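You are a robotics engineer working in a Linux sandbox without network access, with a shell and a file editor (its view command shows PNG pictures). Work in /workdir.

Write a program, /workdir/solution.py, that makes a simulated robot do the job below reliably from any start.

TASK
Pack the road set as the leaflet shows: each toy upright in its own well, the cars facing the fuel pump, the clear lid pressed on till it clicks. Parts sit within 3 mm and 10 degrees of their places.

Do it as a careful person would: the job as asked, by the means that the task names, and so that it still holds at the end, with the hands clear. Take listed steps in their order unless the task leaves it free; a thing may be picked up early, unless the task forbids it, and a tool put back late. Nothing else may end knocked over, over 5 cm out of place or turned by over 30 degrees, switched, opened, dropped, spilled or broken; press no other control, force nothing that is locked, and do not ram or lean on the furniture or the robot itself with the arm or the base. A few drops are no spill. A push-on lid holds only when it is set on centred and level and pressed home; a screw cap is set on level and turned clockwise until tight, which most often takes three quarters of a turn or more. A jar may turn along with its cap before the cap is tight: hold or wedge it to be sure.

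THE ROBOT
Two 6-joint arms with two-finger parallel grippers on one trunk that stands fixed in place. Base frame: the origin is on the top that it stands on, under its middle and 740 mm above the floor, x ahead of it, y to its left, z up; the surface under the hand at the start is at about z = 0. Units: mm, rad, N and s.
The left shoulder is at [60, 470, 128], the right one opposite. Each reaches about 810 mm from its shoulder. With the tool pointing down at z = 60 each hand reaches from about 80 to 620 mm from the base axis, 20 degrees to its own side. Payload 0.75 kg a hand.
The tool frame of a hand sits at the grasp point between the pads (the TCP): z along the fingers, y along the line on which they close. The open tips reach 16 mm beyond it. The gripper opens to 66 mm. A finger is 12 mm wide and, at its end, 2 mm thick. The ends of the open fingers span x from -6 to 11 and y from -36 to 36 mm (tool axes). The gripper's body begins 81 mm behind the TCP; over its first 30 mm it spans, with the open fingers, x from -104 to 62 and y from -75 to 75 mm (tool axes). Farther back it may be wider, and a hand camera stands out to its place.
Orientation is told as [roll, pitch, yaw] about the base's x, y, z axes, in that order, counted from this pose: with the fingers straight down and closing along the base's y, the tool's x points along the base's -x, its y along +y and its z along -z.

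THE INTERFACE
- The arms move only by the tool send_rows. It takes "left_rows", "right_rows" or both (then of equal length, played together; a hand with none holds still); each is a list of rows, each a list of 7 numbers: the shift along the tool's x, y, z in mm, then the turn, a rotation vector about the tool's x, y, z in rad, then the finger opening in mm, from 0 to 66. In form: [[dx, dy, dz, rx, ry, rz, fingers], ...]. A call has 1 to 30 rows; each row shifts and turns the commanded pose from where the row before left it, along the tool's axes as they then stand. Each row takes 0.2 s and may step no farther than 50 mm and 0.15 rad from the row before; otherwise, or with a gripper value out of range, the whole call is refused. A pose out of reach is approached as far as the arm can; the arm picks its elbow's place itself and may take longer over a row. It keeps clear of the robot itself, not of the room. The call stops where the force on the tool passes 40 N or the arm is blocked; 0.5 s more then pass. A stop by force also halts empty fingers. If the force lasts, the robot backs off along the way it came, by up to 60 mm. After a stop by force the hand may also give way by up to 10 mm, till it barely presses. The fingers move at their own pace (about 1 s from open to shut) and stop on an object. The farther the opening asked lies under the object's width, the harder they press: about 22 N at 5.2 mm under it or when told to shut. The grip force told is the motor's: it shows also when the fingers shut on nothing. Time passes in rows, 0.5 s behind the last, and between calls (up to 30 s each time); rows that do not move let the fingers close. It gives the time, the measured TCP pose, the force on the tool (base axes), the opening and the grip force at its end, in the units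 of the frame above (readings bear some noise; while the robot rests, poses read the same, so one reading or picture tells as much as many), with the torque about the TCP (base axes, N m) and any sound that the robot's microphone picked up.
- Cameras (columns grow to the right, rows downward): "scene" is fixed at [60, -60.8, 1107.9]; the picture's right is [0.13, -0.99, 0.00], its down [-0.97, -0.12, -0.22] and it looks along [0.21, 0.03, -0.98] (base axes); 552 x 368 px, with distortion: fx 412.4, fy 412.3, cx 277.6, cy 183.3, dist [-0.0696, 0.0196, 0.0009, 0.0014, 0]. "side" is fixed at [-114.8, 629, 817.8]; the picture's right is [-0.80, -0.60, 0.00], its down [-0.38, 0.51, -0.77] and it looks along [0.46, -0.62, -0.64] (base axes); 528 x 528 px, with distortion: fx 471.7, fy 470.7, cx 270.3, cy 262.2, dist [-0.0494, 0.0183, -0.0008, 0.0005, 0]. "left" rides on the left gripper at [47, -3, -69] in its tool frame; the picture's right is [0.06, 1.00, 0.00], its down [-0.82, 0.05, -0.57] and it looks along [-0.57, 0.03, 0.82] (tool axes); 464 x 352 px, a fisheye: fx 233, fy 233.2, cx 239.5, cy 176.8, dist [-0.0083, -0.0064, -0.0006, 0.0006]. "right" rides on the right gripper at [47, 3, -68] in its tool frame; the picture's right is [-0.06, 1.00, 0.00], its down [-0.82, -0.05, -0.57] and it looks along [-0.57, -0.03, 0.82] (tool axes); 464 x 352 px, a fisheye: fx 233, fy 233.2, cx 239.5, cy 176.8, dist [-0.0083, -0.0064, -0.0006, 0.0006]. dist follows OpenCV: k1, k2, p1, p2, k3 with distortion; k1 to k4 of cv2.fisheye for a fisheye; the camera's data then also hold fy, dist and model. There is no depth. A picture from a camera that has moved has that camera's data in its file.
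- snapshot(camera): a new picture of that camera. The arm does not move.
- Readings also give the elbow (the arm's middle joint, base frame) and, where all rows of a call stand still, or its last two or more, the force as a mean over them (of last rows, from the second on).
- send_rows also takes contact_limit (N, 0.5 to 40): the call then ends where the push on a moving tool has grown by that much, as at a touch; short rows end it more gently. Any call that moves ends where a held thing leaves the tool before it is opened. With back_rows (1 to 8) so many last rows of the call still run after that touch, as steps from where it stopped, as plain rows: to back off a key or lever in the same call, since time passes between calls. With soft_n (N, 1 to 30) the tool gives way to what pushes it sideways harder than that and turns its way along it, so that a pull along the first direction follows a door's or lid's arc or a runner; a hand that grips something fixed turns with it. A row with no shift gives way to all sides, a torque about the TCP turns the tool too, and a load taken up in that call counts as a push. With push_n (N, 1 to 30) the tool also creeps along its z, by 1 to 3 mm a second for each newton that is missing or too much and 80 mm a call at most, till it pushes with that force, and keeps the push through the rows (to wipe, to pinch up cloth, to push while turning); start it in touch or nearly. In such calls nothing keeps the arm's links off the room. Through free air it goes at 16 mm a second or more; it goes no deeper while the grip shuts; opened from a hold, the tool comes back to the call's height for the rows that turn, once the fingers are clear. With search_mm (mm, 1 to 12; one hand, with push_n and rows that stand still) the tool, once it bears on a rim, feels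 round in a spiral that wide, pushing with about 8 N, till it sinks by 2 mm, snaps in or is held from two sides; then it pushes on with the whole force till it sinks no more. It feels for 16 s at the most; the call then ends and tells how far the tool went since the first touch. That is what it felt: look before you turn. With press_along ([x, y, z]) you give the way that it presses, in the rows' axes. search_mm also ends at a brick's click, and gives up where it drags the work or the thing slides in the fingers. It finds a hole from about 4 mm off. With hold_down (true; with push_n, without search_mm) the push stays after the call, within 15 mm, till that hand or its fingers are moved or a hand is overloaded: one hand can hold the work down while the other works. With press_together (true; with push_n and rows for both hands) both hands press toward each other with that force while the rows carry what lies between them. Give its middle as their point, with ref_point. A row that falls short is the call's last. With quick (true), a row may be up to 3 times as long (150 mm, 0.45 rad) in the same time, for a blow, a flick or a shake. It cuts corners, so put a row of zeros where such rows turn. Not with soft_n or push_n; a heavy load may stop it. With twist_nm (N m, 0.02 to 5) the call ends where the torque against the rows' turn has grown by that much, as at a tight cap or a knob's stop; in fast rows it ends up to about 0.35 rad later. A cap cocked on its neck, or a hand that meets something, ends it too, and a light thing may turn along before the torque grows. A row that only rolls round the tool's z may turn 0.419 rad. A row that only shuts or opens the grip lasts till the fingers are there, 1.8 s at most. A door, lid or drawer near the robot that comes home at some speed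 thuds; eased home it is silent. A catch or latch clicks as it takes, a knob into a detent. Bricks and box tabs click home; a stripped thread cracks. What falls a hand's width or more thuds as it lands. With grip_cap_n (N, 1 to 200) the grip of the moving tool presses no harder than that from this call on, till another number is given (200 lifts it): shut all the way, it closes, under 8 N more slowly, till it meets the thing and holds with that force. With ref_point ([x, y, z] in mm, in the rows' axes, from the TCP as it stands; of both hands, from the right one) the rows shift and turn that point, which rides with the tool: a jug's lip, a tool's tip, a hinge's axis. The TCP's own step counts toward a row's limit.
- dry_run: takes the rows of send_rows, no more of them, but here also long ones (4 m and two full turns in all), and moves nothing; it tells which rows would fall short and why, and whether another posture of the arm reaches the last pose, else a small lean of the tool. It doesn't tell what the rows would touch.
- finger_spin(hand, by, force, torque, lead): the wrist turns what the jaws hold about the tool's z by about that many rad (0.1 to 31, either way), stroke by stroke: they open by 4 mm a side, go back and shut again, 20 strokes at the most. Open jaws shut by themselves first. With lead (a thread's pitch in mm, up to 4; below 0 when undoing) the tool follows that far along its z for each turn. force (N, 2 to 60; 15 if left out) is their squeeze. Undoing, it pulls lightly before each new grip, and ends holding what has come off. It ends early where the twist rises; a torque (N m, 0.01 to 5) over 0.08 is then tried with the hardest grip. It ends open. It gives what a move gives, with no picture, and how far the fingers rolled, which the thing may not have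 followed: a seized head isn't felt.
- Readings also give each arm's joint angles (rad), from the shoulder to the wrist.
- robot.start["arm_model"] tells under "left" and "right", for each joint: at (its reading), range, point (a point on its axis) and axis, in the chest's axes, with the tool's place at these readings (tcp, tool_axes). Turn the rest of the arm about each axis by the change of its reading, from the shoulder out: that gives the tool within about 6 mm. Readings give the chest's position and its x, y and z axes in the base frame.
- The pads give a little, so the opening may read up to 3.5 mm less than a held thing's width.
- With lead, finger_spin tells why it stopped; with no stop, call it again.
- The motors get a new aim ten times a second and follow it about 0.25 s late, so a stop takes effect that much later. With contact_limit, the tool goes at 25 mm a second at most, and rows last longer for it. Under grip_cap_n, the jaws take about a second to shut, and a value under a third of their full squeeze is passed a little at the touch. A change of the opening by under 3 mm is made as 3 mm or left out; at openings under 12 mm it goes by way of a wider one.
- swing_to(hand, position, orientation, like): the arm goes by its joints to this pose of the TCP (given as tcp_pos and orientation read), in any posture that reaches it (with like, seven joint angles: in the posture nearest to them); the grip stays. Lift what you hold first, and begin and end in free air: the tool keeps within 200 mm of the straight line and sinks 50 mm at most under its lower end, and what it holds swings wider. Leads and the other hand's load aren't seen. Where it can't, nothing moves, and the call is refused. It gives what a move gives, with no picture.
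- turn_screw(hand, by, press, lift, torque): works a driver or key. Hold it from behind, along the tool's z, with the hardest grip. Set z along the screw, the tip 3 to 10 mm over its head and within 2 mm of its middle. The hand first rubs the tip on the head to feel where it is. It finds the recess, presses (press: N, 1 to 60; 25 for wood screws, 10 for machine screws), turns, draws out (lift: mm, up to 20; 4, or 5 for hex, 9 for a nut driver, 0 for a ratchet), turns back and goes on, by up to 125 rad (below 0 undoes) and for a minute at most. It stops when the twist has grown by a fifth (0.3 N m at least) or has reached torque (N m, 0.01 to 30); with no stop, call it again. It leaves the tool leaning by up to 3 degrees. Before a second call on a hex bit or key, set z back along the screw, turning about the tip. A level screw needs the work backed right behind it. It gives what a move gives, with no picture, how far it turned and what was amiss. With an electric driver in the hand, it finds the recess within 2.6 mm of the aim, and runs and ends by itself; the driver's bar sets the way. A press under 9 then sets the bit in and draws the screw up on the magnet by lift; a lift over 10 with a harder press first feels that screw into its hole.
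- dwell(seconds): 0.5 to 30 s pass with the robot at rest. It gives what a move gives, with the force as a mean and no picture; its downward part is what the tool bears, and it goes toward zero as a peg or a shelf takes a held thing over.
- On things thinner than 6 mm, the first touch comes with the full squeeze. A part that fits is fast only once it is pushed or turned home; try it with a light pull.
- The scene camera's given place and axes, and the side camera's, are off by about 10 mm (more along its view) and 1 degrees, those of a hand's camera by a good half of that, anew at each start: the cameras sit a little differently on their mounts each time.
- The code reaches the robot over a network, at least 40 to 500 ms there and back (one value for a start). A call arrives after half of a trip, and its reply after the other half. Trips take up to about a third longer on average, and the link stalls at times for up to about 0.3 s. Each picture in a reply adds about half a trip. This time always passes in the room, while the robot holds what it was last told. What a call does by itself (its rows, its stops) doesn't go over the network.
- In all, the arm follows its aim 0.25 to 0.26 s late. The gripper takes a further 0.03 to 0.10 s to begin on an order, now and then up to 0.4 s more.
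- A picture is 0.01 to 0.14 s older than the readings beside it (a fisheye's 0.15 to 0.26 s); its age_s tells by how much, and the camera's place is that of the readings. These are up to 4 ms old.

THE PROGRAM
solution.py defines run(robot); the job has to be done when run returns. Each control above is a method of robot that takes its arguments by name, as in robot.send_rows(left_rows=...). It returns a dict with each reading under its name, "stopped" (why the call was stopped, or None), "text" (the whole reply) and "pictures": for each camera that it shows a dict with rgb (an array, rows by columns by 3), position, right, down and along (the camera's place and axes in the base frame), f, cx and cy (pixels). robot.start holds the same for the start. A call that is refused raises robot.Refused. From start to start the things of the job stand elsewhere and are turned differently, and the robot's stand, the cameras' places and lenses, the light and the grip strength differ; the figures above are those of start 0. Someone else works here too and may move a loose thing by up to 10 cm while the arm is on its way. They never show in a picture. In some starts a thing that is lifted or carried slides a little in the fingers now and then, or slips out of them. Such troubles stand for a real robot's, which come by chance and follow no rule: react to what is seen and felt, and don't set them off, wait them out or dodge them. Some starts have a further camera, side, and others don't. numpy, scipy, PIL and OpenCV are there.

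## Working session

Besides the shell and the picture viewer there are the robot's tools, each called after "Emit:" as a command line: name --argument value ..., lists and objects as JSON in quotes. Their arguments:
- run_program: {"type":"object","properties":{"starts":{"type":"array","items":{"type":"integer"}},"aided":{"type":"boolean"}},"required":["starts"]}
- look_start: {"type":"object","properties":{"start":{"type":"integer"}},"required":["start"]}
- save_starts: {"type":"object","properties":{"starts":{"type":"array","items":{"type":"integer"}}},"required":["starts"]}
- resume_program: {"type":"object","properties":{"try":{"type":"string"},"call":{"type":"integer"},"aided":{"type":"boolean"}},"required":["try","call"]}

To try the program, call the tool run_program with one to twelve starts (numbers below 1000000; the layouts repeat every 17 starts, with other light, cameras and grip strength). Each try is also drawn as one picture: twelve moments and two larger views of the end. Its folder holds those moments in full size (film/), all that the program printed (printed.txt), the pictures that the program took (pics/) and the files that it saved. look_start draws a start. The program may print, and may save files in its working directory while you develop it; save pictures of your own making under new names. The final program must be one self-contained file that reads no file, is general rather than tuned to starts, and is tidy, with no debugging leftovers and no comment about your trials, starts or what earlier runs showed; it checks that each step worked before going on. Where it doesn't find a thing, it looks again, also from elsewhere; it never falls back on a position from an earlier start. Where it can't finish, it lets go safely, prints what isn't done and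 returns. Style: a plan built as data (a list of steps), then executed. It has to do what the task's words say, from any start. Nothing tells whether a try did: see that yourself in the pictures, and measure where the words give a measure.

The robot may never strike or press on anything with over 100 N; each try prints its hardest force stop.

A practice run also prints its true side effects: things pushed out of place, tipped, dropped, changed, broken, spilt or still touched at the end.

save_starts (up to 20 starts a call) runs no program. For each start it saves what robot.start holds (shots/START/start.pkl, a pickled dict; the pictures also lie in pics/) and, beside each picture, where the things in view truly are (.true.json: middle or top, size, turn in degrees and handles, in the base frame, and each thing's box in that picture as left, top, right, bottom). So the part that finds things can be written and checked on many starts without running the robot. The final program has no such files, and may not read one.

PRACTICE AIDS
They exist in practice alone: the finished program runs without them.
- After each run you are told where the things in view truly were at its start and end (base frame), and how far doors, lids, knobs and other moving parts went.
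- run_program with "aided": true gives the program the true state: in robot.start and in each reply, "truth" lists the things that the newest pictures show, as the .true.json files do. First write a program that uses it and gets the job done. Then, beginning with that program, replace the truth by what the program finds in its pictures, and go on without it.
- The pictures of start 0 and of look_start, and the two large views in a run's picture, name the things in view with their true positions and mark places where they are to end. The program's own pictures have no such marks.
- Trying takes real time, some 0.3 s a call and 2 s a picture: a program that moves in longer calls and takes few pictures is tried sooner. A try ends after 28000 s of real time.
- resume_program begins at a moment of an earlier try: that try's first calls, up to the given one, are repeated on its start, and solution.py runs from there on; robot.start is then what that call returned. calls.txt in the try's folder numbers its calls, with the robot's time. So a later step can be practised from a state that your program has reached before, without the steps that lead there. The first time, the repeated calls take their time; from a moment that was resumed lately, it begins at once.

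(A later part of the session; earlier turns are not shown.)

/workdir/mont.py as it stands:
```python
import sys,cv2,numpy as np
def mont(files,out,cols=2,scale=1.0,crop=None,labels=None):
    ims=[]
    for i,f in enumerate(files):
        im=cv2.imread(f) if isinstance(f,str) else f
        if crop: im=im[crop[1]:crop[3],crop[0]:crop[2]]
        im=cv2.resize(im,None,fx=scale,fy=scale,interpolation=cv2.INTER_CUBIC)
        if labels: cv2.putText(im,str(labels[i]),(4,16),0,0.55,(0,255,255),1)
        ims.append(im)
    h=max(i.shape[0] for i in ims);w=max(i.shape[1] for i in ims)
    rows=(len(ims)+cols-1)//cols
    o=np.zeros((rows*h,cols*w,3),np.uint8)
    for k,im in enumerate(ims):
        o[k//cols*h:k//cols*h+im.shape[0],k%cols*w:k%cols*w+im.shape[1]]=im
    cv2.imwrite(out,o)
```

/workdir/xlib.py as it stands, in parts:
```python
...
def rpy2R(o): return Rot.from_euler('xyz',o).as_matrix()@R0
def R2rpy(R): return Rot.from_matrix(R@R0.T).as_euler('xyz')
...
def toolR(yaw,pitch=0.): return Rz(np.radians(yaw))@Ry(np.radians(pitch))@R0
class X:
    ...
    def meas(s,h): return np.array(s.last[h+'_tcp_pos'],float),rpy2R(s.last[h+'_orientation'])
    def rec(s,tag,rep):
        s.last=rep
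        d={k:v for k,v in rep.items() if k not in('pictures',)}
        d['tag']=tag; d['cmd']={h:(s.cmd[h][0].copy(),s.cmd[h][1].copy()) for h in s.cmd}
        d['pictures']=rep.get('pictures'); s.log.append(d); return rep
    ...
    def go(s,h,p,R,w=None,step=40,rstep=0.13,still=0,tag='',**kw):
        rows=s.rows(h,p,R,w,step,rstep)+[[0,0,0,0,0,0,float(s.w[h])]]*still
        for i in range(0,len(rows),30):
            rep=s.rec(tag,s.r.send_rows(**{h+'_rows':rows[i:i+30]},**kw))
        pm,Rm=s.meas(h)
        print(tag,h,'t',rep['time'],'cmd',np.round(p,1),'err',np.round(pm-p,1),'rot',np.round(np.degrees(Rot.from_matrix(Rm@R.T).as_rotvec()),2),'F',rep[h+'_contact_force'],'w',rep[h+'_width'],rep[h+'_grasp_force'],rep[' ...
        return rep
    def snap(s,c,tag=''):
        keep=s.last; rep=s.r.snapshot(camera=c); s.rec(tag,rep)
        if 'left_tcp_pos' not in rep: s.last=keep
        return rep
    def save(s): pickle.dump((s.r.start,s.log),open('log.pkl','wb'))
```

Emit:
run_program --starts '[0]' --aided true

```text
start 0: the program ran to its end; ended at 87 s after 76 calls; force stops 0; side effects: none; picture: runs/003_start0/film.png
truly, at the start (base frame, mm): road set base middle [355.0, 66.0, 20.0], turned -91.0 degrees; traffic cone middle [481.0, -146.0, 31.0], turned -87.0 degrees; traffic cone middle [485.0, -233.0, 31.0], turned -176.0 degrees; traffic cone middle [423.0, -286.0, 31.0], turned 145.0 degrees; traffic cone middle [413.0, -354.0, 31.0], turned -153.0 degrees; stop sign middle [480.0, -76.0, 37.0], turned 21.0 degrees; arrow sign middle [393.0, -201.0, 37.0], turned 36.0 degrees; road barrier middle [299.0, -181.0, 28.0], turned 173.0 degrees; toy drum middle [373.0, -270.0, 28.0], turned -91.0 degrees; road barrier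 middle [349.0, -374.0, 28.0], turned 43.0 degrees; toy drum middle [490.0, -381.0, 28.0], turned 11.0 degrees; traffic light middle [357.0, -320.0, 39.0], turned 15.0 degrees; little red car middle [283.0, -271.0, 24.0], turned 142.0 degrees; little blue car middle [146.0, -253.0, 15.0], turned -110.0 degrees; little green car middle [56.0, -103.0, 15.0], turned -176.0 degrees; fuel pump middle [97.0, 29.0, 28.0], turned -136.0 degrees
truly, at the end (base frame, mm): road set base middle [355.0, 66.0, 20.0], turned -91.0 degrees; traffic cone middle [481.0, -146.0, 31.0], turned -87.0 degrees; traffic cone middle [485.0, -233.0, 31.0], turned -176.0 degrees; traffic cone middle [423.0, -286.0, 31.0], turned 145.0 degrees; traffic cone middle [413.0, -354.0, 31.0], turned -153.0 degrees; stop sign middle [480.0, -76.0, 37.0], turned 21.0 degrees; arrow sign middle [393.0, -201.0, 37.0], turned 36.0 degrees; road barrier middle [299.0, -181.0, 28.0], turned 173.0 degrees; toy drum middle [373.0, -270.0, 28.0], turned -91.0 degrees; road barrier middle [349.0, -374.0, 28.0], turned 43.0 degrees; toy drum middle [490.0, -381.0, 28.0], turned 11.0 degrees; traffic light middle [357.0, -320.0, 39.0], turned 15.0 degrees; little red car middle [283.0, -271.0, 24.0], turned 142.0 degrees; little blue car middle [146.0, -253.0, 15.0], turned -110.0 degrees; little green car middle [56.0, -103.0, 15.0], turned -176.0 degrees; fuel pump middle [97.0, 29.0, 28.0], turned -136.0 degrees
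300 200] err [ 3.7  1.  -2.9] rot [0.69 0.24 1.02] F [2.6, -0.7, 0.5] w 66.0 0.1 None
leaf left t 71.8 cmd [490 130 200] err [ 1.2  2.8 -2.9] rot [ 0.79  0.26 -0.15] F [-3.1, 3.4, -2.5] w 66.0 0.0 None
leaf left t 73.3 cmd [490 130 120] err [ 2.1  1.2 -9.4] rot [ 1.08  0.83 -0.11] F [3.6, -3.4, 0.5] w 66.0 0.1 None
leaf left t 75.1 cmd [490  50 160] err [  1.8  21.  -23.4] rot [ 1.58  1.   -0.02] F [1.7, -1.4, -0.3] w 66.0 0.0 None
tray left t 77.8 cmd [340 100 140] err [  3.2  19.9 -18.5] rot [ 1.35 -0.02  0.68] F [3.8, -3.4, -0.5] w 66.0 0.0 None
tray left t 80.5 cmd [340 100 140] err [  2.8  20.1 -18.3] rot [ 1.35 -0.02  0.68] F [2.7, -1.0, -0.2] w 24.9 0.0 None
tray left t 83.2 cmd [340 100 140] err [  2.5  20.2 -18.3] rot [ 1.42 -0.12  0.62] F [1.7, -1.3, -0.4] w 0.0 16.6 None
left hand would fall short: row 1 (row 1: the arm is stretched; short by 116.0 mm and 0.0 rad; no clear posture reaches the last pose from here)
time: 85.6
left_tcp_pos: [396.4, 469.7, 242.3]
left_orientation: [0.002, 0.021, -0.005]
left_contact_force: [1.7, 0.2, 1.1]
left_wrist_torque: [0.05, -0.04, -0.06]
left_width: 0.0
left_grasp_force: 17.4
left_joint angles: [0.003, -0.061, 0.0, 1.597, -0.002, 1.628, -0.003]
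left_elbow: [101.1, 470.0, 431.1]
right_tcp_pos: [334.2, -402.7, 189.2]
right_orientation: [-0.01, 0.021, 0.156]
right_contact_force: [0.2, 0.2, 0.6]
right_wrist_torque: [-0.01, -0.01, -0.06]
right_width: 66.0
right_grasp_force: 0.1
right_joint angles: [0.246, -0.229, 0.0, 1.95, -0.009, 1.442, 0.093]
right_elbow: [50.0, -472.0, 433.9]
chest position: [0.0, 0.0, 128.0]
chest axes: [[1.0, 0.0001, 0.0], [-0.0001, 1.0, 0.0], [0.0, 0.0, 1.0]]
time: 87.0
left_tcp_pos: [395.5, 469.4, 242.1]
left_orientation: [0.002, 0.026, -0.003]
left_contact_force: [2.2, -0.3, 0.9]
left_mean force: [2.38, -0.12, 0.9]
left_wrist_torque: [-0.03, 0.05, -0.03]
left_width: 30.0
left_grasp_force: 0.1
left_joint angles: [0.002, -0.061, 0.0, 1.597, -0.002, 1.634, -0.002]
left_elbow: [101.1, 470.0, 431.1]
right_tcp_pos: [334.1, -402.8, 189.3]
right_orientation: [-0.01, 0.021, 0.156]
right_contact_force: [0.3, 0.5, -0.7]
right_mean force: [1.05, 0.33, -0.09]
right_wrist_torque: [-0.03, 0.01, -0.04]
right_width: 66.0
right_grasp_force: 0.2
right_joint angles: [0.246, -0.229, 0.0, 1.95, -0.007, 1.442, 0.093]
right_elbow: [50.0, -472.0, 433.9]
left joints allow a turn about the tool's z of: [2.967, -2.967]
chest position: [0.0, 0.0, 128.0]
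chest axes: [[1.0, 0.0, 0.0], [0.0, 1.0, 0.0], [0.0, 0.0, 1.0]]
```

```bash
cd /workdir; ls runs/003_start0 runs/003_start0/pics | head -40; cut -c1-170 runs/003_start0/printed.txt | head -110
```

```text
runs/003_start0:
calls.txt
film
film.png
log.pkl
pics
printed.txt
solution.py

runs/003_start0/pics:
000_left.json
000_left.png
000_right.json
000_right.png
000_scene.json
000_scene.png
000_side.json
000_side.png
004_right.json
004_right.png
007_right.json
007_right.png
009_right.json
009_right.png
011_right.json
011_right.png
052_right.json
052_right.png
055_right.json
055_right.png
057_right.json
057_right.png
061_right.json
061_right.png
063_right.json
063_right.png
066_right.json
066_right.png
070_left.json
070_left.png
zero right t 0.8 cmd [ 308.7 -390.7  333.9] err [ 0.  -0.2 -0.1] rot [-0.11 -0.    0.  ] F [0.8, -0.1, 0.8] w 66.0 0.1 None
zero right t 1.8 cmd [ 308.7 -390.7  333.9] err [ 0.  -0.2 -0.1] rot [-0.11 -0.    0.  ] F [0.2, -0.6, 0.7] w 66.0 0.0 None
zero right t 2.7 cmd [ 308.7 -390.7  333.9] err [ 0.  -0.2 -0.1] rot [-0.11 -0.    0.  ] F [1.1, 0.2, 0.7] w 66.0 0.0 None
time: 2.7
left_tcp_pos: [394.3, 470.8, 202.2]
left_orientation: [0.002, 0.019, -0.004]
left_contact_force: [-0.3, 0.3, -0.7]
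left_mean force: [-0.53, 0.22, -0.34]
left_wrist_torque: [-0.03, -0.03, 0.0]
left_width: 66.0
left_grasp_force: 0.0
left_joint angles: [-0.002, -0.065, 0.0, 1.733, -0.002, 1.494, -0.005]
left_elbow: [100.0, 470.0, 431.0]
right_tcp_pos: [308.7, -390.9, 333.8]
right_orientation: [-0.005, 0.016, 0.002]
right_contact_force: [1.1, 0.2, 0.7]
right_mean force: [0.49, 0.18, 0.83]
right_wrist_torque: [-0.01, 0.03, 0.02]
right_width: 66.0
right_grasp_force: 0.0
right_joint angles: [0.309, -0.257, 0.0, 1.487, 0.0, 1.929, 0.305]
right_elbow: [41.9, -476.0, 433.0]
right joints allow a turn about the tool's z of: [2.618, -3.316]
chest position: [0.0, 0.0, 128.0]
chest axes: [[1.0, 0.0, 0.0], [0.0, 1.0, 0.0], [0.0, 0.0, 1.0]] ['stopped', 'text', 'time', 'left_tcp_pos', 'left_orientation', 'left_contact_force', 'left_mean force', '
taken ['stopped', 'text', 'taken', 'truth', 'pictures']
mv right t 5.2 cmd [ 330 -150  220] err [ 0.5 -2.3 -2.8] rot [-1.05  0.09 -0.48] F [-1.8, -2.7, -0.9] w 66.0 0.0 None
mv right t 7.1 cmd [330 -30 160] err [ 0.8 -2.4 -5.5] rot [-1.29  0.07 -0.62] F [-2.5, -4.8, -1.1] w 66.0 0.0 None
mv right t 8.3 cmd [330. -30. 120.] err [2.3 0.7 1.2] rot [-0.72 -0.33 -0.51] F [0.0, 0.5, 0.4] w 66.0 0.0 None
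step0 1 right t 9.6 cmd [331. -30. 120.] err [1.1 0.6 0.1] rot [-0.63 -0.4  -0.51] F [1.0, 0.5, 1.5] w 66.0 0.1 None
step0 1 right t 10.5 cmd [332. -30. 120.] err [ 0.1  0.5 -0.1] rot [-0.63 -0.4  -0.4 ] F [0.5, -0.5, 0.8] w 66.0 0.0 None
step0 1 right t 11.5 cmd [333. -30. 120.] err [-0.7  0.3 -1. ] rot [-0.82 -0.27 -0.34] F [-1.9, -1.2, -0.6] w 66.0 0.1 None
step0 1 right t 12.4 cmd [334. -30. 120.] err [-2.2  0.  -3.4] rot [-1.18 -0.08 -0.22] F [-2.1, -4.2, -1.1] w 66.0 0.0 None
step0 -1 right t 13.3 cmd [333. -30. 120.] err [-1.1  0.  -3.7] rot [-1.18 -0.08 -0.22] F [-1.2, -1.7, 0.4] w 66.0 0.0 None
step0 -1 right t 14.3 cmd [332. -30. 120.] err [ 0.8  0.4 -3.8] rot [-0.96 -0.17 -0.22] F [-0.4, -0.2, 1.0] w 66.0 0.1 None
step0 -1 right t 15.2 cmd [331. -30. 120.] err [ 1.9  0.5 -4.2] rot [-0.96 -0.17 -0.22] F [1.5, 1.3, 0.6] w 66.0 0.1 None
step0 -1 right t 16.1 cmd [330. -30. 120.] err [ 2.3 -0.4 -6.1] rot [-1.24  0.03 -0.22] F [1.4, 3.1, 0.7] w 66.0 0.2 None
step0 -1 right t 17.1 cmd [329. -30. 120.] err [ 3.1 -0.7 -7.4] rot [-1.29  0.06 -0.22] F [1.3, 1.1, 1.1] w 66.0 0.0 None
step0 -1 right t 18.0 cmd [328. -30. 120.] err [ 3.5 -1.3 -8.3] rot [-1.38  0.13 -0.22] F [2.3, 2.9, 1.0] w 66.0 0.1 None
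step0 2 right t 18.9 cmd [330. -30. 120.] err [ 1.3 -1.5 -8.7] rot [-1.54  0.1  -0.22] F [1.3, 1.6, -0.5] w 66.0 0.0 None
step1 1 right t 19.9 cmd [330. -29. 120.] err [ 1.1 -3.  -8.8] rot [-1.59  0.13 -0.22] F [-0.9, -1.1, -0.6] w 66.0 0.0 None
step1 1 right t 20.8 cmd [330. -28. 120.] err [ 1.2 -3.6 -7.5] rot [-1.54  0.1  -0.22] F [-1.4, -3.1, 0.0] w 66.0 0.0 None
step1 1 right t 21.7 cmd [330. -27. 120.] err [ 1.7 -3.8 -5.7] rot [-1.29  0.06 -0.22] F [-2.5, -3.2, -1.2] w 66.0 0.1 None
step1 1 right t 22.7 cmd [330. -26. 120.] err [ 1.8 -4.4 -4.8] rot [-1.19 -0.   -0.22] F [-1.9, -4.4, -0.3] w 66.0 0.0 None
step1 -1 right t 23.6 cmd [330. -27. 120.] err [ 1.8 -3.3 -4.7] rot [-1.19 -0.   -0.22] F [-0.7, -3.5, -0.7] w 66.0 0.0 None
step1 -1 right t 24.5 cmd [330. -28. 120.] err [ 1.9 -2.  -4.8] rot [-1.1  -0.07 -0.22] F [0.3, -0.2, 0.9] w 66.0 0.1 None
step1 -1 right t 25.5 cmd [330. -29. 120.] err [ 1.9 -0.7 -5.1] rot [-1.1  -0.07 -0.22] F [1.5, 0.8, 1.6] w 66.0 0.1 None
step1 -1 right t 26.6 cmd [330. -30. 120.] err [ 1.4 -0.8 -7.7] rot [-1.35 -0.03 -0.22] F [1.9, 2.6, 0.6] w 66.0 0.0 None
step1 -1 right t 27.5 cmd [330. -31. 120.] err [ 1.1 -0.7 -9.8] rot [-1.54  0.1  -0.22] F [1.0, 3.0, 1.1] w 66.0 0.1 None
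step1 -1 right t 28.4 cmd [330. -32. 120.] err [ 1.1  0.2 -9.8] rot [-1.59  0.13 -0.22] F [2.1, 3.1, 0.6] w 66.0 0.0 None
step1 2 right t 29.4 cmd [330. -30. 120.] err [ 0.3 -2.4 -9.6] rot [-1.77  0.27 -0.21] F [-1.2, -2.2, -1.1] w 66.0 0.0 None
step2 1 right t 30.3 cmd [330. -30. 121.] err [  0.4  -2.3 -10.4] rot [-1.77  0.27 -0.21] F [-2.0, -1.1, -1.4] w 66.0 0.0 None
step2 1 right t 31.2 cmd [330. -30. 122.] err [  0.4  -3.  -10.8] rot [-1.87  0.33 -0.21] F [-1.0, -2.1, -1.5] w 66.0 0.1 None
step2 1 right t 32.2 cmd [330. -30. 123.] err [  0.4  -3.1 -11.6] rot [-1.87  0.33 -0.21] F [-1.0, -2.3, -1.2] w 66.0 0.0 None
step2 1 right t 33.1 cmd [330. -30. 124.] err [  0.5  -3.1 -11.9] rot [-1.96  0.4  -0.16] F [-1.0, -2.0, -1.4] w 66.0 0.1 None
step2 -1 right t 34.0 cmd [330. -30. 123.] err [  0.6  -3.  -10.7] rot [-1.96  0.4  -0.16] F [0.0, -0.7, -1.3] w 66.0 0.0 None
step2 -1 right t 35.0 cmd [330. -30. 122.] err [ 0.8 -2.5 -9.4] rot [-1.68  0.2  -0.21] F [0.3, -0.2, 0.7] w 66.0 0.1 None
step2 -1 right t 35.9 cmd [330. -30. 121.] err [ 1.3 -1.5 -8.3] rot [-1.45  0.04 -0.22] F [2.1, 1.8, 0.2] w 66.0 0.1 None
step2 -1 right t 36.8 cmd [330. -30. 120.] err [ 1.4 -1.3 -7.3] rot [-1.45  0.04 -0.22] F [1.1, 3.0, 0.6] w 66.0 0.0 None
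step2 -1 right t 37.8 cmd [330. -30. 119.] err [ 1.6 -1.  -6.4] rot [-1.26 -0.1  -0.16] F [1.6, 1.4, 0.1] w 66.0 0.1 None
step2 -1 right t 38.7 cmd [330. -30. 118.] err [ 1.5 -1.  -6.2] rot [-1.26 -0.1  -0.16] F [2.0, 2.3, 0.2] w 66.0 0.1 None
step2 2 right t 39.6 cmd [330. -30. 120.] err [ 1.1 -1.7 -8.2] rot [-1.45  0.04 -0.22] F [-0.7, 0.3, 0.4] w 66.0 0.0 None
low right t 42.0 cmd [340 -30  80] err [0.1 1.4 1. ] rot [-0.63 -0.23  0.8 ] F [0.3, 0.5, 0.8] w 66.0 0.0 None
low right t 45.8 cmd [340 -30  80] err [-0.7 -1.2 -4.2] rot [-0.97  0.12 -0.1 ] F [-0.9, -1.2, 1.0] w 66.0 0.1 None
low right t 49.5 cmd [340 -30  80] err [-0.3 -2.7 -6.3] rot [-1.32 -0.11 -0.61] F [-0.9, -1.7, -1.0] w 66.0 0.1 None
mv right t 53.2 cmd [340 -30 160] err [  0.1  -1.4 -15.3] rot [-1.89  0.62  0.52] F [-0.4, -0.5, -1.4] w 66.0 0.0 None
leaf right t 56.3 cmd [470 -50 170] err [-15.2   2.7 -10.4] rot [-2.26  1.73  9.75] F [0.6, -0.4, 0.5] w 66.0 0.0 None
leaf right t 57.9 cmd [490 -60 110] err [-12.2   5.2 -16.3] rot [-2.1   1.35  9.36] F [4.4, 5.6, 0.4] w 66.0 0.0 None
leaf right t 59.3 cmd [500 -60 210] err [-22.4   5.1 -73.4] rot [-1.7   1.27  9.25] F [-3.0, -2.7, -0.3] w 66.0 0.0 None
home right t 62.7 cmd [ 300 -380  250] err [ 36.8 -21.6 -60.3] rot [-0.76  0.86  8.83] F [2.0, 1.2, 0.9] w 66.0 0.0 None
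lid left t 64.5 cmd [400 300 240] err [-2.1  1.8 -1.4] rot [ 0.4   0.11 -0.  ] F [-2.5, 1.2, -1.0] w 66.0 0.1 None
lid left t 68.2 cmd [340 300 200] err [ 3.7  1.  -2.9] rot [0.69 0.24 1.02] F [2.6, -0.7, 0.5] w 66.0 0.1 None
leaf left t 71.8 cmd [490 130 200] err [ 1.2  2.8 -2.9] rot [ 0.79  0.26 -0.15] F [-3.1, 3.4, -2.5] w 66.0 0.0 None
leaf left t 73.3 cmd [490 130 120] err [ 2.1  1.2 -9.4] rot [ 1.08  0.83 -0.11] F [3.6, -3.4, 0.5] w 66.0 0.1 None
leaf left t 75.1 cmd [490  50 160] err [  1.8  21.  -23.4] rot [ 1.58  1.   -0.02] F [1.7, -1.4, -0.3] w 66.0 0.0 None
tray left t 77.8 cmd [340 100 140] err [  3.2  19.9 -18.5] rot [ 1.35 -0.02  0.68] F [3.8, -3.4, -0.5] w 66.0 0.0 None
tray left t 80.5 cmd [340 100 140] err [  2.8  20.1 -18.3] rot [ 1.35 -0.02  0.68] F [2.7, -1.0, -0.2] w 24.9 0.0 None
tray left t 83.2 cmd [340 100 140] err [  2.5  20.2 -18.3] rot [ 1.42 -0.12  0.62] F [1.7, -1.3, -0.4] w 0.0 16.6 None
left hand would fall short: row 1 (row 1: the arm is stretched; short by 116.0 mm and 0.0 rad; no clear posture reaches the last pose from here)
time: 85.6
left_tcp_pos: [396.4, 469.7, 242.3]
left_orientation: [0.002, 0.021, -0.005]
left_contact_force: [1.7, 0.2, 1.1]
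left_wrist_torque: [0.05, -0.04, -0.06]
left_width: 0.0
left_grasp_force: 17.4
left_joint angles: [0.003, -0.061, 0.0, 1.597, -0.002, 1.628, -0.003]
left_elbow: [101.1, 470.0, 431.1]
right_tcp_pos: [334.2, -402.7, 189.2]
right_orientation: [-0.01, 0.021, 0.156]
right_contact_force: [0.2, 0.2, 0.6]
right_wrist_torque: [-0.01, -0.01, -0.06]
right_width: 66.0
right_grasp_force: 0.1
right_joint angles: [0.246, -0.229, 0.0, 1.95, -0.009, 1.442, 0.093]
right_elbow: [50.0, -472.0, 433.9]
chest position: [0.0, 0.0, 128.0]
chest axes: [[1.0, 0.0001, 0.0], [-0.0001, 1.0, 0.0], [0.0, 0.0, 1.0]]
time: 87.0
left_tcp_pos: [395.5, 469.4, 242.1]
left_orientation: [0.002, 0.026, -0.003]
left_contact_force: [2.2, -0.3, 0.9]
left_mean force: [2.38, -0.12, 0.9]
left_wrist_torque: [-0.03, 0.05, -0.03]
left_width: 30.0
left_grasp_force: 0.1
left_joint angles: [0.002, -0.061, 0.0, 1.597, -0.002, 1.634, -0.002]
left_elbow: [101.1, 470.0, 431.1]
right_tcp_pos: [334.1, -402.8, 189.3]
right_orientation: [-0.01, 0.021, 0.156]
```

```bash
cd /workdir; python3 -c "
from mont import *
import glob
f=sorted(glob.glob('runs/003_start0/pics/0[0-9][0-9]_*t.png'))[3:]
print(f)
mont(f[:6],'v/a.png',3,1.2,labels=[x[-13:] for x in f[:6]])
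mont(f[6:18],'v/b.png',3,1.2,labels=[x[-13:] for x in f[6:18]])
"; cat runs/003_start0/calls.txt | head -8
```

```text
['runs/003_start0/pics/007_right.png', 'runs/003_start0/pics/009_right.png', 'runs/003_start0/pics/011_right.png', 'runs/003_start0/pics/052_right.png', 'runs/003_start0/pics/055_right.png', 'runs/003_start0/pics/057_right.png', 'runs/003_start0/pics/061_right.png', 'runs/003_start0/pics/063_right.png', 'runs/003_start0/pics/066_right.png', 'runs/003_start0/pics/070_left.png', 'runs/003_start0/pics/072_left.png', 'runs/003_start0/pics/075_left.png', 'runs/003_start0/pics/077_left.png', 'runs/003_start0/pics/079_left.png', 'runs/003_start0/pics/082_left.png', 'runs/003_start0/pics/084_left.png', 'runs/003_start0/pics/087_left.png']
1 0.8 s send_rows
2 1.8 s send_rows
3 2.7 s send_rows
4 3.0 s snapshot
5 5.2 s send_rows
6 5.4 s snapshot
7 7.1 s send_rows
8 7.3 s snapshot
```

View /workdir/v/a.png

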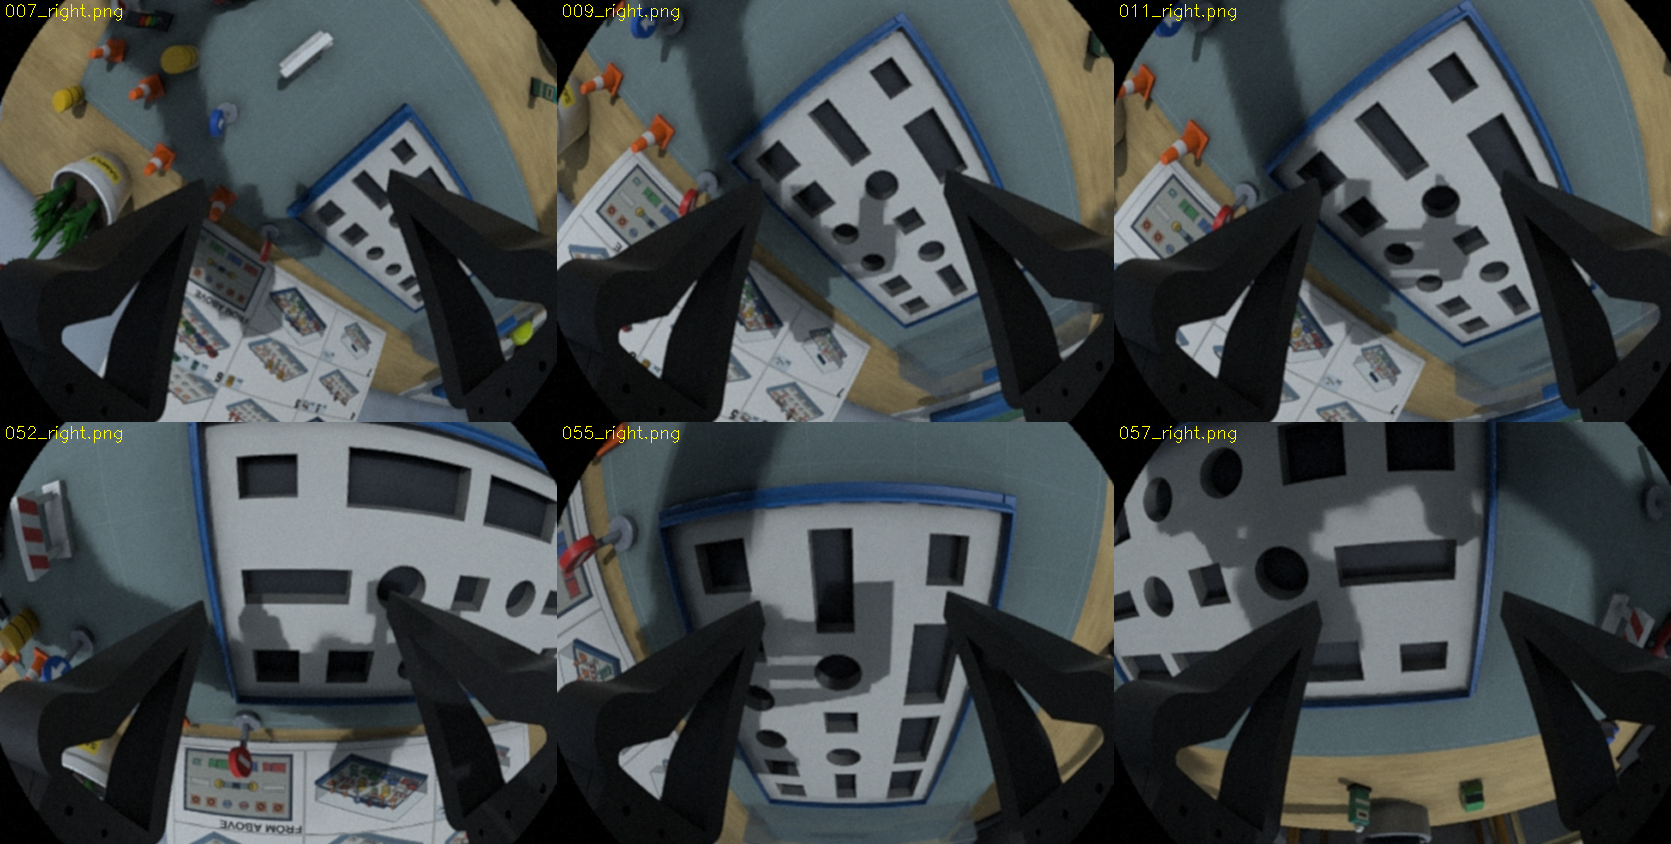

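View /workdir/v/b.png

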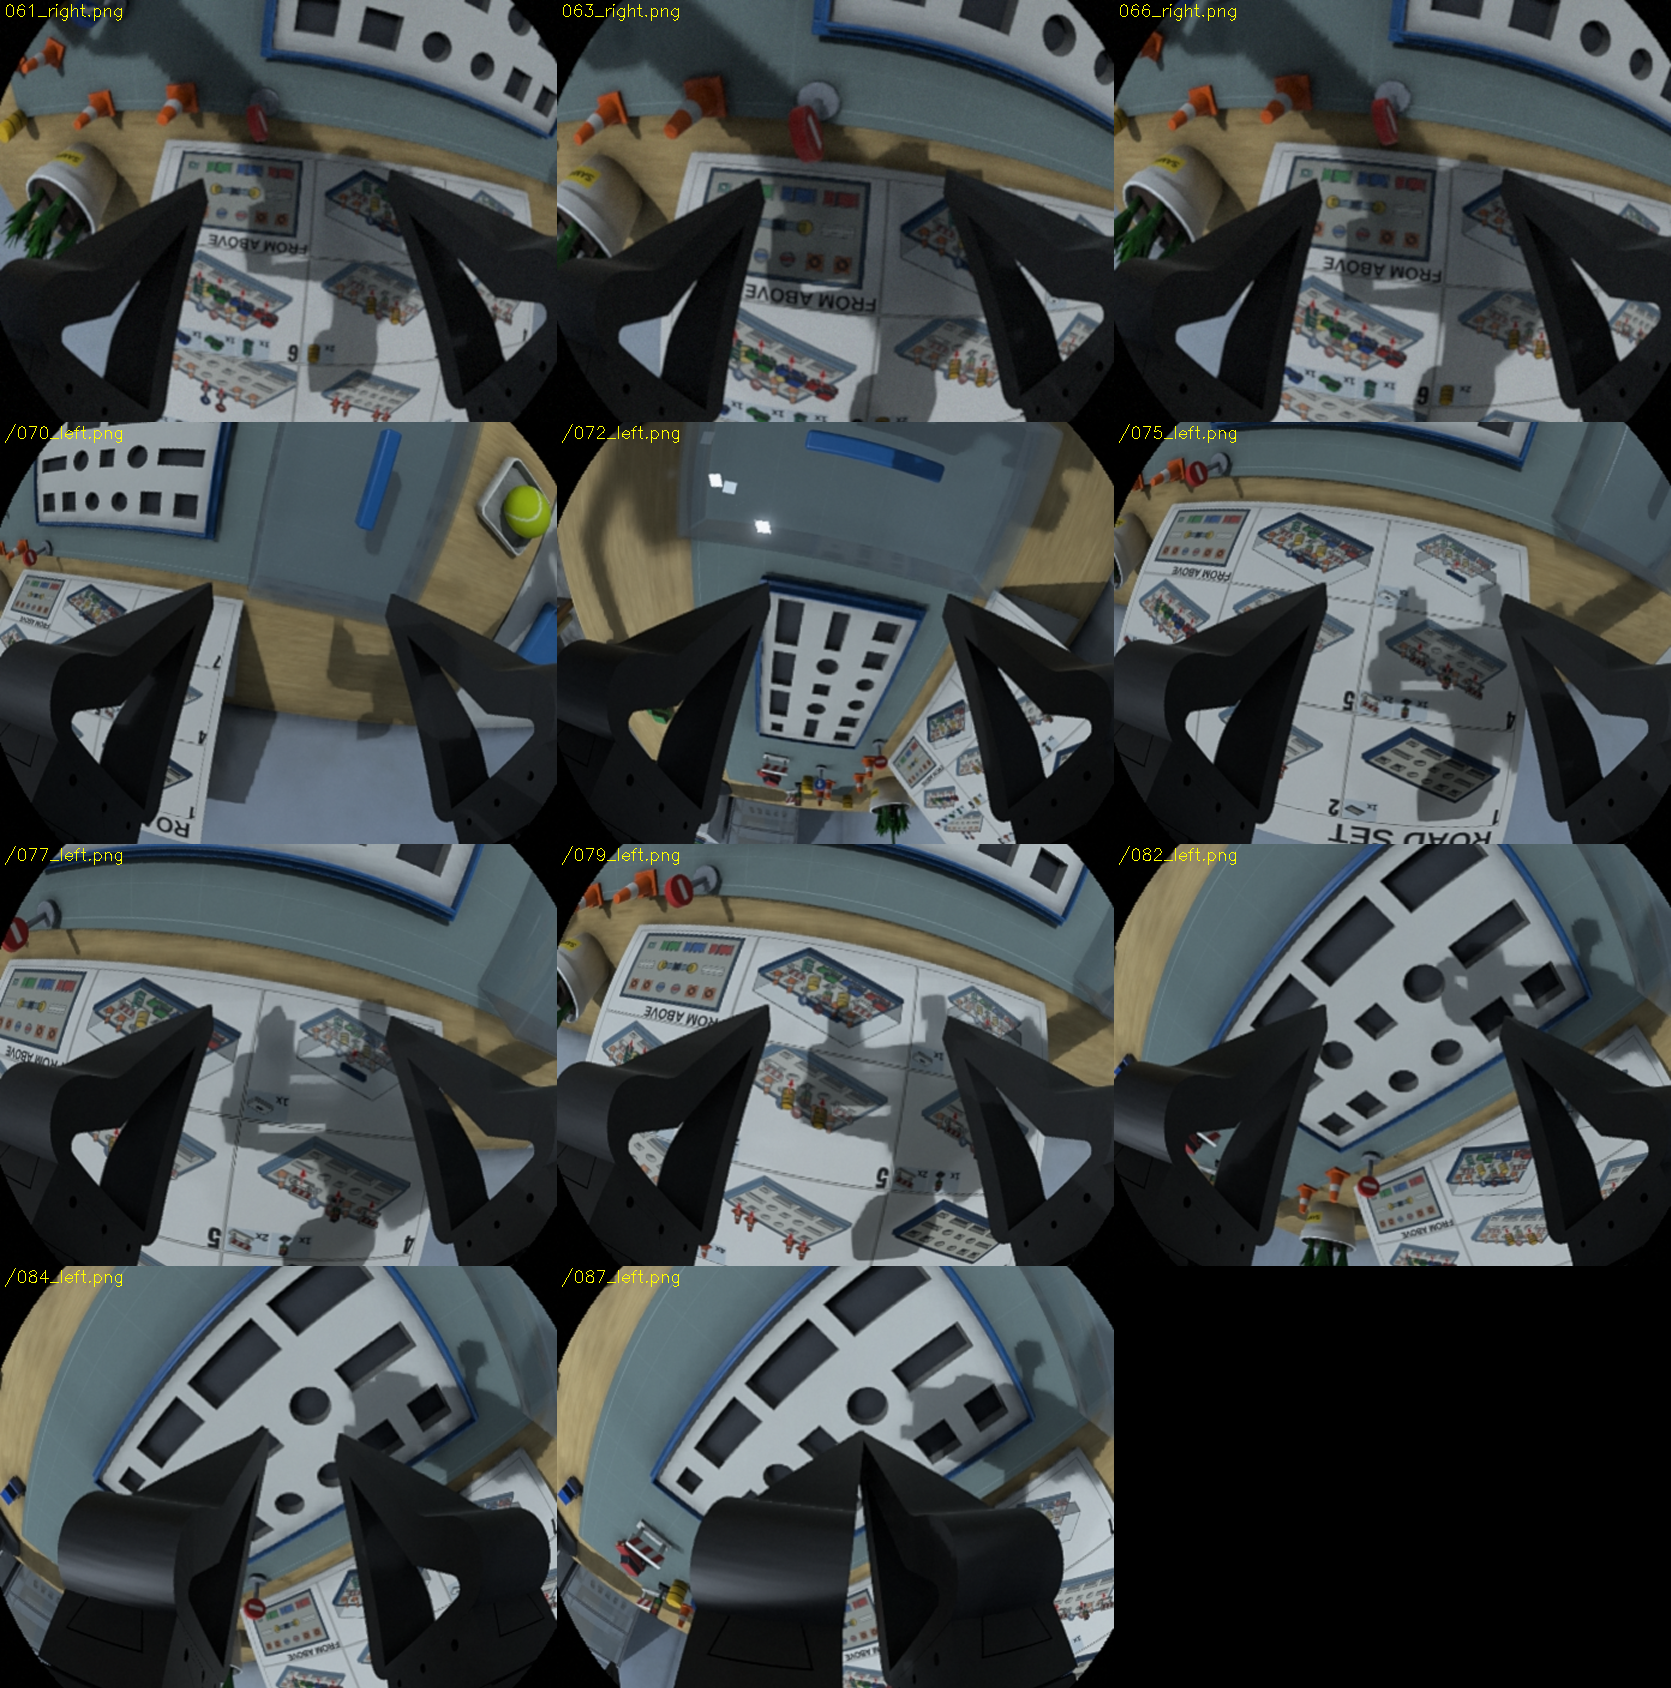

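```bash
cd /workdir; cat > kin0.py <<'E'
import numpy as np
from xlib import *
class Kin:
    def __init__(s,start,h):
        m=start['arm_model'][h]; k=[0,1,3,4,5,6]
        s.at=np.array(m['at'])[k]; s.pt=np.array(m['point'])[k]+[0,0,128.]; s.ax=np.array(m['axis'])[k]; s.ax/=np.linalg.norm(s.ax,axis=1)[:,None]
        s.tcp=np.array(m['tcp'])+[0,0,128.]; s.R=Rot.from_matrix(np.array(m['tool_axes']).T).as_matrix()
    def fk(s,q,jac=False):
        R=np.eye(3);t=np.zeros(3);A=[];P=[]
        for i in range(6):
            A.append(R@s.ax[i]);P.append(R@s.pt[i]+t)
            r=Rot.from_rotvec(s.ax[i]*(q[i]-s.at[i])).as_matrix()
            t=t+R@(s.pt[i]-r@s.pt[i]);R=R@r
        p=R@s.tcp+t
        if jac: return p,R@s.R,np.array([[*np.cross(a,p-b),*a] for a,b in zip(A,P)]).T
        return p,R@s.R
    def ik(s,p,R,q):
        q=np.array(q,float)
        for i in range(30):
            pp,RR,J=s.fk(q,True)
            e=np.r_[p-pp,Rot.from_matrix(R@RR.T).as_rotvec()]
            q+=np.linalg.solve(J,e)
            if np.abs(e).max()<1e-6:break
        return q
E
cat > an1.py <<'E'
from kin0 import *
np.set_printoptions(suppress=True,linewidth=160,precision=1)
st,log=pickle.load(open('runs/003_start0/log.pkl','rb'))
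h='right';K=Kin(st,h)
for d in log:
    if 'time' not in d or d['tag'] in('lid','leaf','tray','home'): continue
    q=np.array(d[h+'_joint angles'])[[0,1,3,4,5,6]]
    p,R=K.fk(q)
    qc=K.ik(*d['cmd'][h],q)
    qm=K.ik(np.array(d[h+'_tcp_pos']),rpy2R(d[h+'_orientation']),q)
    print(f"{d['tag']:9s}",'qm',qm*1000,'qm-qc',(qm-qc)*1000,'fkerr',p-d[h+'_tcp_pos'])
E
python3 an1.py
python3 - <<'E'
import cv2,json,numpy as np
def undist(f,yaw,pitch,F=700,W=700,H=500):
    im=cv2.imread(f); c=json.load(open(f[:-3]+'json'))
    K=np.array([[c['f'],0,c['cx']],[0,c['fy'],c['cy']],[0,0,1]])
    r=np.array([[ (yaw-c['cx'])/c['f'],(pitch-c['cy'])/c['fy'] ]])[0]
    R=cv2.Rodrigues(np.array([r[1],-r[0],0.]))[0]
    m=cv2.fisheye.initUndistortRectifyMap(K,np.array(c['dist']),R,np.array([[F,0,W/2],[0,F,H/2],[0,0,1.]]),(W,H),cv2.CV_32F)
    o=cv2.remap(im,*m,cv2.INTER_LANCZOS4)[::-1,::-1]
    return np.clip(o.astype(float)*255/np.percentile(o,98),0,255).astype(np.uint8)
a=undist('runs/003_start0/pics/063_right.png',190,190,900)
b=undist('runs/003_start0/pics/079_left.png',225,120,1100)
cv2.imwrite('v/a.png',np.hstack([a,b]))
E
```

```text
zero      qm [ 307.9 -256.1 1486.6    0.4 1928.6  305.2] qm-qc [ 0.7  0.1  0.3 -2.   0.2  0. ] fkerr [-0.4  0.1  0.1]
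zero      qm [ 307.9 -256.1 1486.6    0.4 1928.6  305.2] qm-qc [ 0.7  0.1  0.3 -2.   0.2  0. ] fkerr [-0.4  0.1  0.1]
zero      qm [ 307.9 -256.1 1486.6    0.4 1928.6  305.2] qm-qc [ 0.7  0.1  0.3 -2.   0.2  0. ] fkerr [-0.4  0.1  0.1]
mv        qm [ 870.7  208.8 1336.4  -10.5 1612.3   92.4] qm-qc [  0.6   5.4   2.  -10.6   7.7   8.6] fkerr [-0.1  0.3  0.3]
mv        qm [1020.8  601.7  927.4  -10.5 1633.1   70.3] qm-qc [  0.3  10.1   1.1 -10.6   8.6  10.6] fkerr [-0.2 -0.   0.4]
mv        qm [1021.8  608.2 1027.1  -11.3 1515.    70.6] qm-qc [  1.3  14.3 -28.7 -11.5  22.2  10.9] fkerr [ 0.  -0.3 -0.2]
step0 1   qm [1022.1  606.  1034.7  -11.5 1507.6   71. ] qm-qc [  3.3   9.8 -17.2 -11.6  13.3  13. ] fkerr [ 0.4  0.1 -0. ]
step0 1   qm [1022.   605.6 1035.9  -11.5 1506.7   68.9] qm-qc [  4.8   7.2 -12.  -11.6  10.7  12.5] fkerr [0.4 0.2 0.2]
step0 1   qm [1021.4  609.1 1032.9  -11.2 1510.2   67.2] qm-qc [  5.8   8.3 -11.1 -11.4  12.5  12.5] fkerr [ 0.3 -0.2  0. ]
step0 1   qm [1022.1  613.8 1032.9  -11.8 1512.6   66. ] qm-qc [  8.2  10.7  -7.1 -11.9  13.2  12.8] fkerr [ 0.7 -0.1  0.4]
step0 -1  qm [1022.   614.1 1033.3  -11.8 1511.8   65.8] qm-qc [  6.4  13.4 -10.7 -11.9  14.1  11. ] fkerr [ 0.6 -0.1  0.1]
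step0 -1  qm [1020.6  614.1 1033.5  -11.1 1507.5   64.5] qm-qc [  3.4  15.7 -14.4 -11.2  11.5   8.1] fkerr [-0.   0.   0.2]
step0 -1  qm [1020.5  614.9 1033.6  -11.1 1506.7   64.4] qm-qc [  1.7  18.7 -18.3 -11.2  12.3   6.4] fkerr [0.1 0.3 0.6]
step0 -1  qm [1020.5  616.1 1037.9  -10.7 1507.2   64.3] qm-qc [ -0.   22.1 -17.8 -10.8  14.4   4.6] fkerr [0.1 0.2 0.4]
step0 -1  qm [1020.5  615.8 1042.7  -10.6 1503.6   64.4] qm-qc [ -1.7  24.1 -16.9 -10.8  12.5   3. ] fkerr [-0.1 -0.1  0.6]
step0 -1  qm [1020.8  614.3 1048.3  -10.5 1501.5   64.7] qm-qc [ -3.   24.9 -15.1 -10.6  12.    1.7] fkerr [ 0.1 -0.1 -0. ]
step0 2   qm [1021.6  615.1 1048.3  -12.3 1502.8   65.6] qm-qc [  1.2  21.2  -7.4 -12.5  10.1   5.9] fkerr [ 0.1 -0.3 -0.2]
step1 1   qm [1021.4  613.8 1051.1  -12.3 1502.4   65.4] qm-qc [ -0.1  16.1   1.7 -12.4   7.    4.7] fkerr [ 0.1 -0.2 -0.1]
step1 1   qm [1021.7  614.1 1046.2  -12.3 1506.1   65.7] qm-qc [ -0.8  12.8   3.2 -12.5   7.9   3.9] fkerr [0.4 0.1 0.4]
step1 1   qm [1021.   613.9 1040.3  -10.6 1507.9   64.9] qm-qc [ -2.5   8.9   3.8 -10.8   7.1   2.1] fkerr [ 0.3 -0.1  0.1]
step1 1   qm [1021.3  613.6 1037.9  -10.7 1508.7   65.1] qm-qc [ -3.2   4.8   7.9 -10.9   5.1   1.4] fkerr [ 0.3 -0.3  0.1]
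step1 -1  qm [1021.4  613.9 1037.   -10.7 1509.3   65.2] qm-qc [ -2.1   8.9   0.5 -10.9   8.4   2.5] fkerr [ 0.3 -0.4 -0. ]
step1 -1  qm [1021.6  613.5 1037.9  -10.9 1506.7   65.5] qm-qc [ -0.9  12.2  -5.1 -11.    8.6   3.7] fkerr [ 0.4 -0.3  0. ]
step1 -1  qm [1021.9  614.8 1036.8  -10.9 1506.6   65.8] qm-qc [  0.4  17.2 -12.6 -11.   11.2   5. ] fkerr [ 0.7 -0.2  0.9]
step1 -1  qm [1022.3  614.1 1046.7  -12.6 1501.5   66.3] qm-qc [  1.8  20.2  -9.  -12.7   8.7   6.6] fkerr [ 0.4 -0.4  0.6]
step1 -1  qm [1021.8  614.4 1053.3  -12.3 1498.6   65.8] qm-qc [  2.3  24.1  -8.8 -12.5   8.5   7.1] fkerr [0.4 0.  0.6]
step1 -1  qm [1021.6  614.9 1052.4  -12.3 1500.    65.7] qm-qc [  3.2  28.3 -15.9 -12.4  12.5   8. ] fkerr [0.4 0.1 0.6]
step1 2   qm [1022.3  614.3 1053.   -12.  1504.1   66.2] qm-qc [  1.8  20.3  -2.8 -12.1  11.3   6.5] fkerr [ 0.7 -0.1  0.4]
step2 1   qm [1022.2  614.8 1051.4  -12.  1505.1   66.1] qm-qc [  1.7  21.2  -1.6 -12.1   9.3   6.4] fkerr [ 0.6 -0.2  0.2]
step2 1   qm [1021.4  613.7 1051.3  -11.9 1508.3   65.3] qm-qc [  0.9  20.4   1.2 -12.    9.3   5.6] fkerr [ 0.3 -0.  -0.1]
step2 1   qm [1021.3  613.2 1051.5  -11.9 1508.6   65.2] qm-qc [  0.8  20.2   4.1 -12.    6.5   5.5] fkerr [ 0.1 -0.3 -0.3]
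step2 1   qm [1021.1  614.9 1046.3  -11.8 1514.1   64. ] qm-qc [  0.6  22.2   1.7 -11.9   8.9   4.2] fkerr [ 0.1 -0.   0.2]
step2 -1  qm [1021.1  615.4 1044.7  -11.8 1515.2   63.9] qm-qc [  0.6  22.4  -2.7 -11.9  13.1   4.2] fkerr [ 0.  -0.1  0. ]
step2 -1  qm [1021.4  612.4 1048.8  -12.1 1508.1   65.3] qm-qc [  0.9  19.1  -1.4 -12.3   9.1   5.6] fkerr [ 0.1 -0.1 -0.3]
step2 -1  qm [1021.7  612.9 1047.6  -12.5 1503.9   65.7] qm-qc [  1.2  19.3  -5.4 -12.6   8.    6. ] fkerr [ 0.3 -0.1 -0.4]
step2 -1  qm [1021.7  613.8 1045.9  -12.5 1504.6   65.7] qm-qc [  1.2  19.9  -9.9 -12.6  11.8   6. ] fkerr [ 0.3 -0.1 -0.4]
step2 -1  qm [1021.8  612.  1049.4  -12.7 1498.9   64.9] qm-qc [  1.3  17.7  -9.1 -12.9   9.3   5.2] fkerr [ 0.3 -0.1 -0.3]
step2 -1  qm [1022.   612.1 1051.9  -12.7 1496.3   65.1] qm-qc [  1.5  17.4  -9.3 -12.9   9.7   5.4] fkerr [0.6 0.3 0.4]
step2 2   qm [1021.8  612.  1052.   -12.5 1500.2   65.9] qm-qc [  1.3  18.1  -3.7 -12.6   7.5   6.2] fkerr [ 0.3 -0.1 -0.2]
low       qm [1008.8  647.6 1092.9   -8.7 1408.5  995.4] qm-qc [  4.8  10.1 -21.2  -9.5  18.2  -7.5] fkerr [0.  0.1 0.5]
low       qm [1007.   647.8 1110.2   -7.8 1399.7 -561.4] qm-qc [ 2.7 10.1 -3.5 -7.5  8.9  5.9] fkerr [ 0.2 -0.1 -0. ]
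low       qm [ 1007.4   647.   1119.    -14.6  1393.8 -2121.7] qm-qc [  3.    9.9   3.9 -14.    4.7  16.2] fkerr [0.2 0.1 0. ]
mv        qm [1006.   642.5  889.2   -9.  1644.3 -575.1] qm-qc [ 1.7 24.3  8.9 -8.7  0.4 -7.8] fkerr [ 0.6 -0.5  0. ]
```

View /workdir/v/a.png

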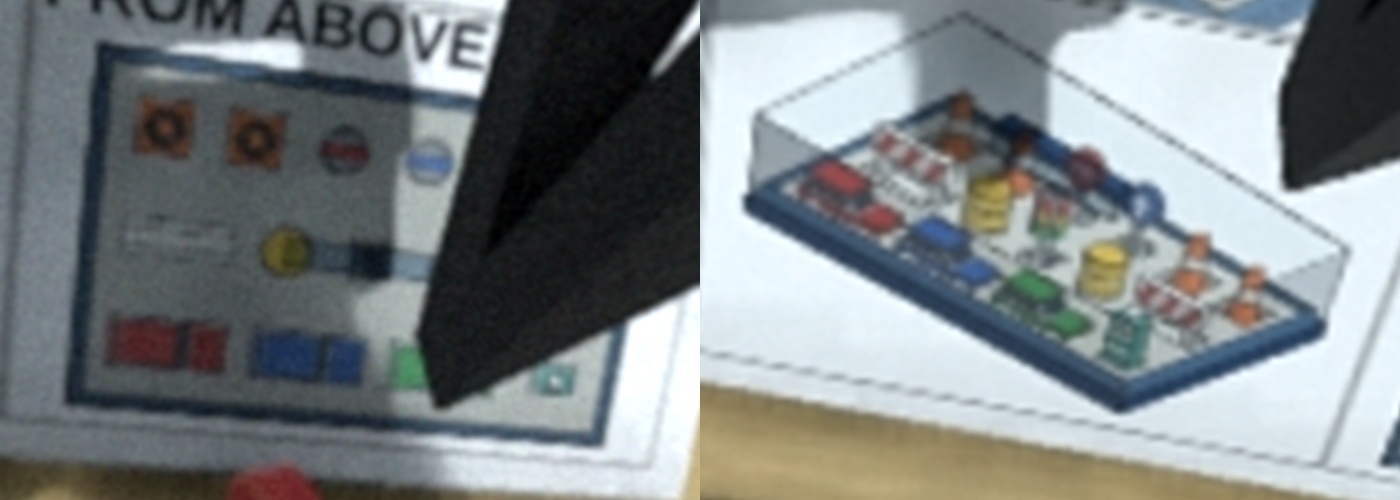

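```bash
cd /workdir; cat > e2.py <<'E'
def run(robot):
    x=X(robot)
    def swing(h,p,R,tag='swing'):
        t=x.last['time']
        x.cmd[h]=(np.array(p,float),R)
        rep=x.rec(tag,robot.swing_to(hand=h,position=list(map(float,p)),orientation=list(map(float,R2rpy(R)))))
        pm,Rm=x.meas(h); print('swing',rep['time']-t,np.round(pm-p,1),np.round(np.degrees(Rot.from_matrix(Rm@R.T).as_rotvec()),2))
    try:
        h='right'; K=Kin(robot.start,h)
        for P,pics in(([330,-40,100],True),([330,-300,130],False)):
            swing(h,[P[0],P[1],170],toolR(55)); swing(h,P,toolR(55))
            q0=K.ik(*x.cmd[h],np.array(x.last[h+'_joint angles'])[[0,1,3,4,5,6]])
            x.rec('dwell',robot.dwell(seconds=2)); x.rec('dwell',robot.dwell(seconds=5))
            sg=np.array([1,1,-1,1,1,1])
            seq=list(range(0,37,3))+list(range(33,-37,-3))+list(range(-33,1,3))
            for i,a in enumerate(seq):
                x.go(h,*K.fk(q0+sg*a*1e-3),tag='ramp')
                if pics and i%2==0: x.snap(h,'ramp')
            amp=np.array([16,24,30,25,20,25])*1e-3
            for rep_,hold in((0,1),(1,1),(2,1),(3,2),(4,2),(5,2)):
                x.go(h,*K.fk(q0+sg*(-1)**rep_*0.04),tag='away')
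                rows=[]
                n=14
                for k in range(n):
                    rows+=x.rows(h,*K.fk(q0+sg*amp*(-1)**k*(1-k/n)),step=50)
                    if hold==2: rows+=[[0,0,0,0,0,0,66]]
                rows+=x.rows(h,*K.fk(q0))
                x.rec('dither%d'%hold,robot.send_rows(right_rows=rows))
                if pics: x.snap(h,'dither')
    finally: x.save()
E
(cat xlib.py; grep -v "from xlib" kin0.py; cat e2.py) > solution.py
```

```text
(no output)
```

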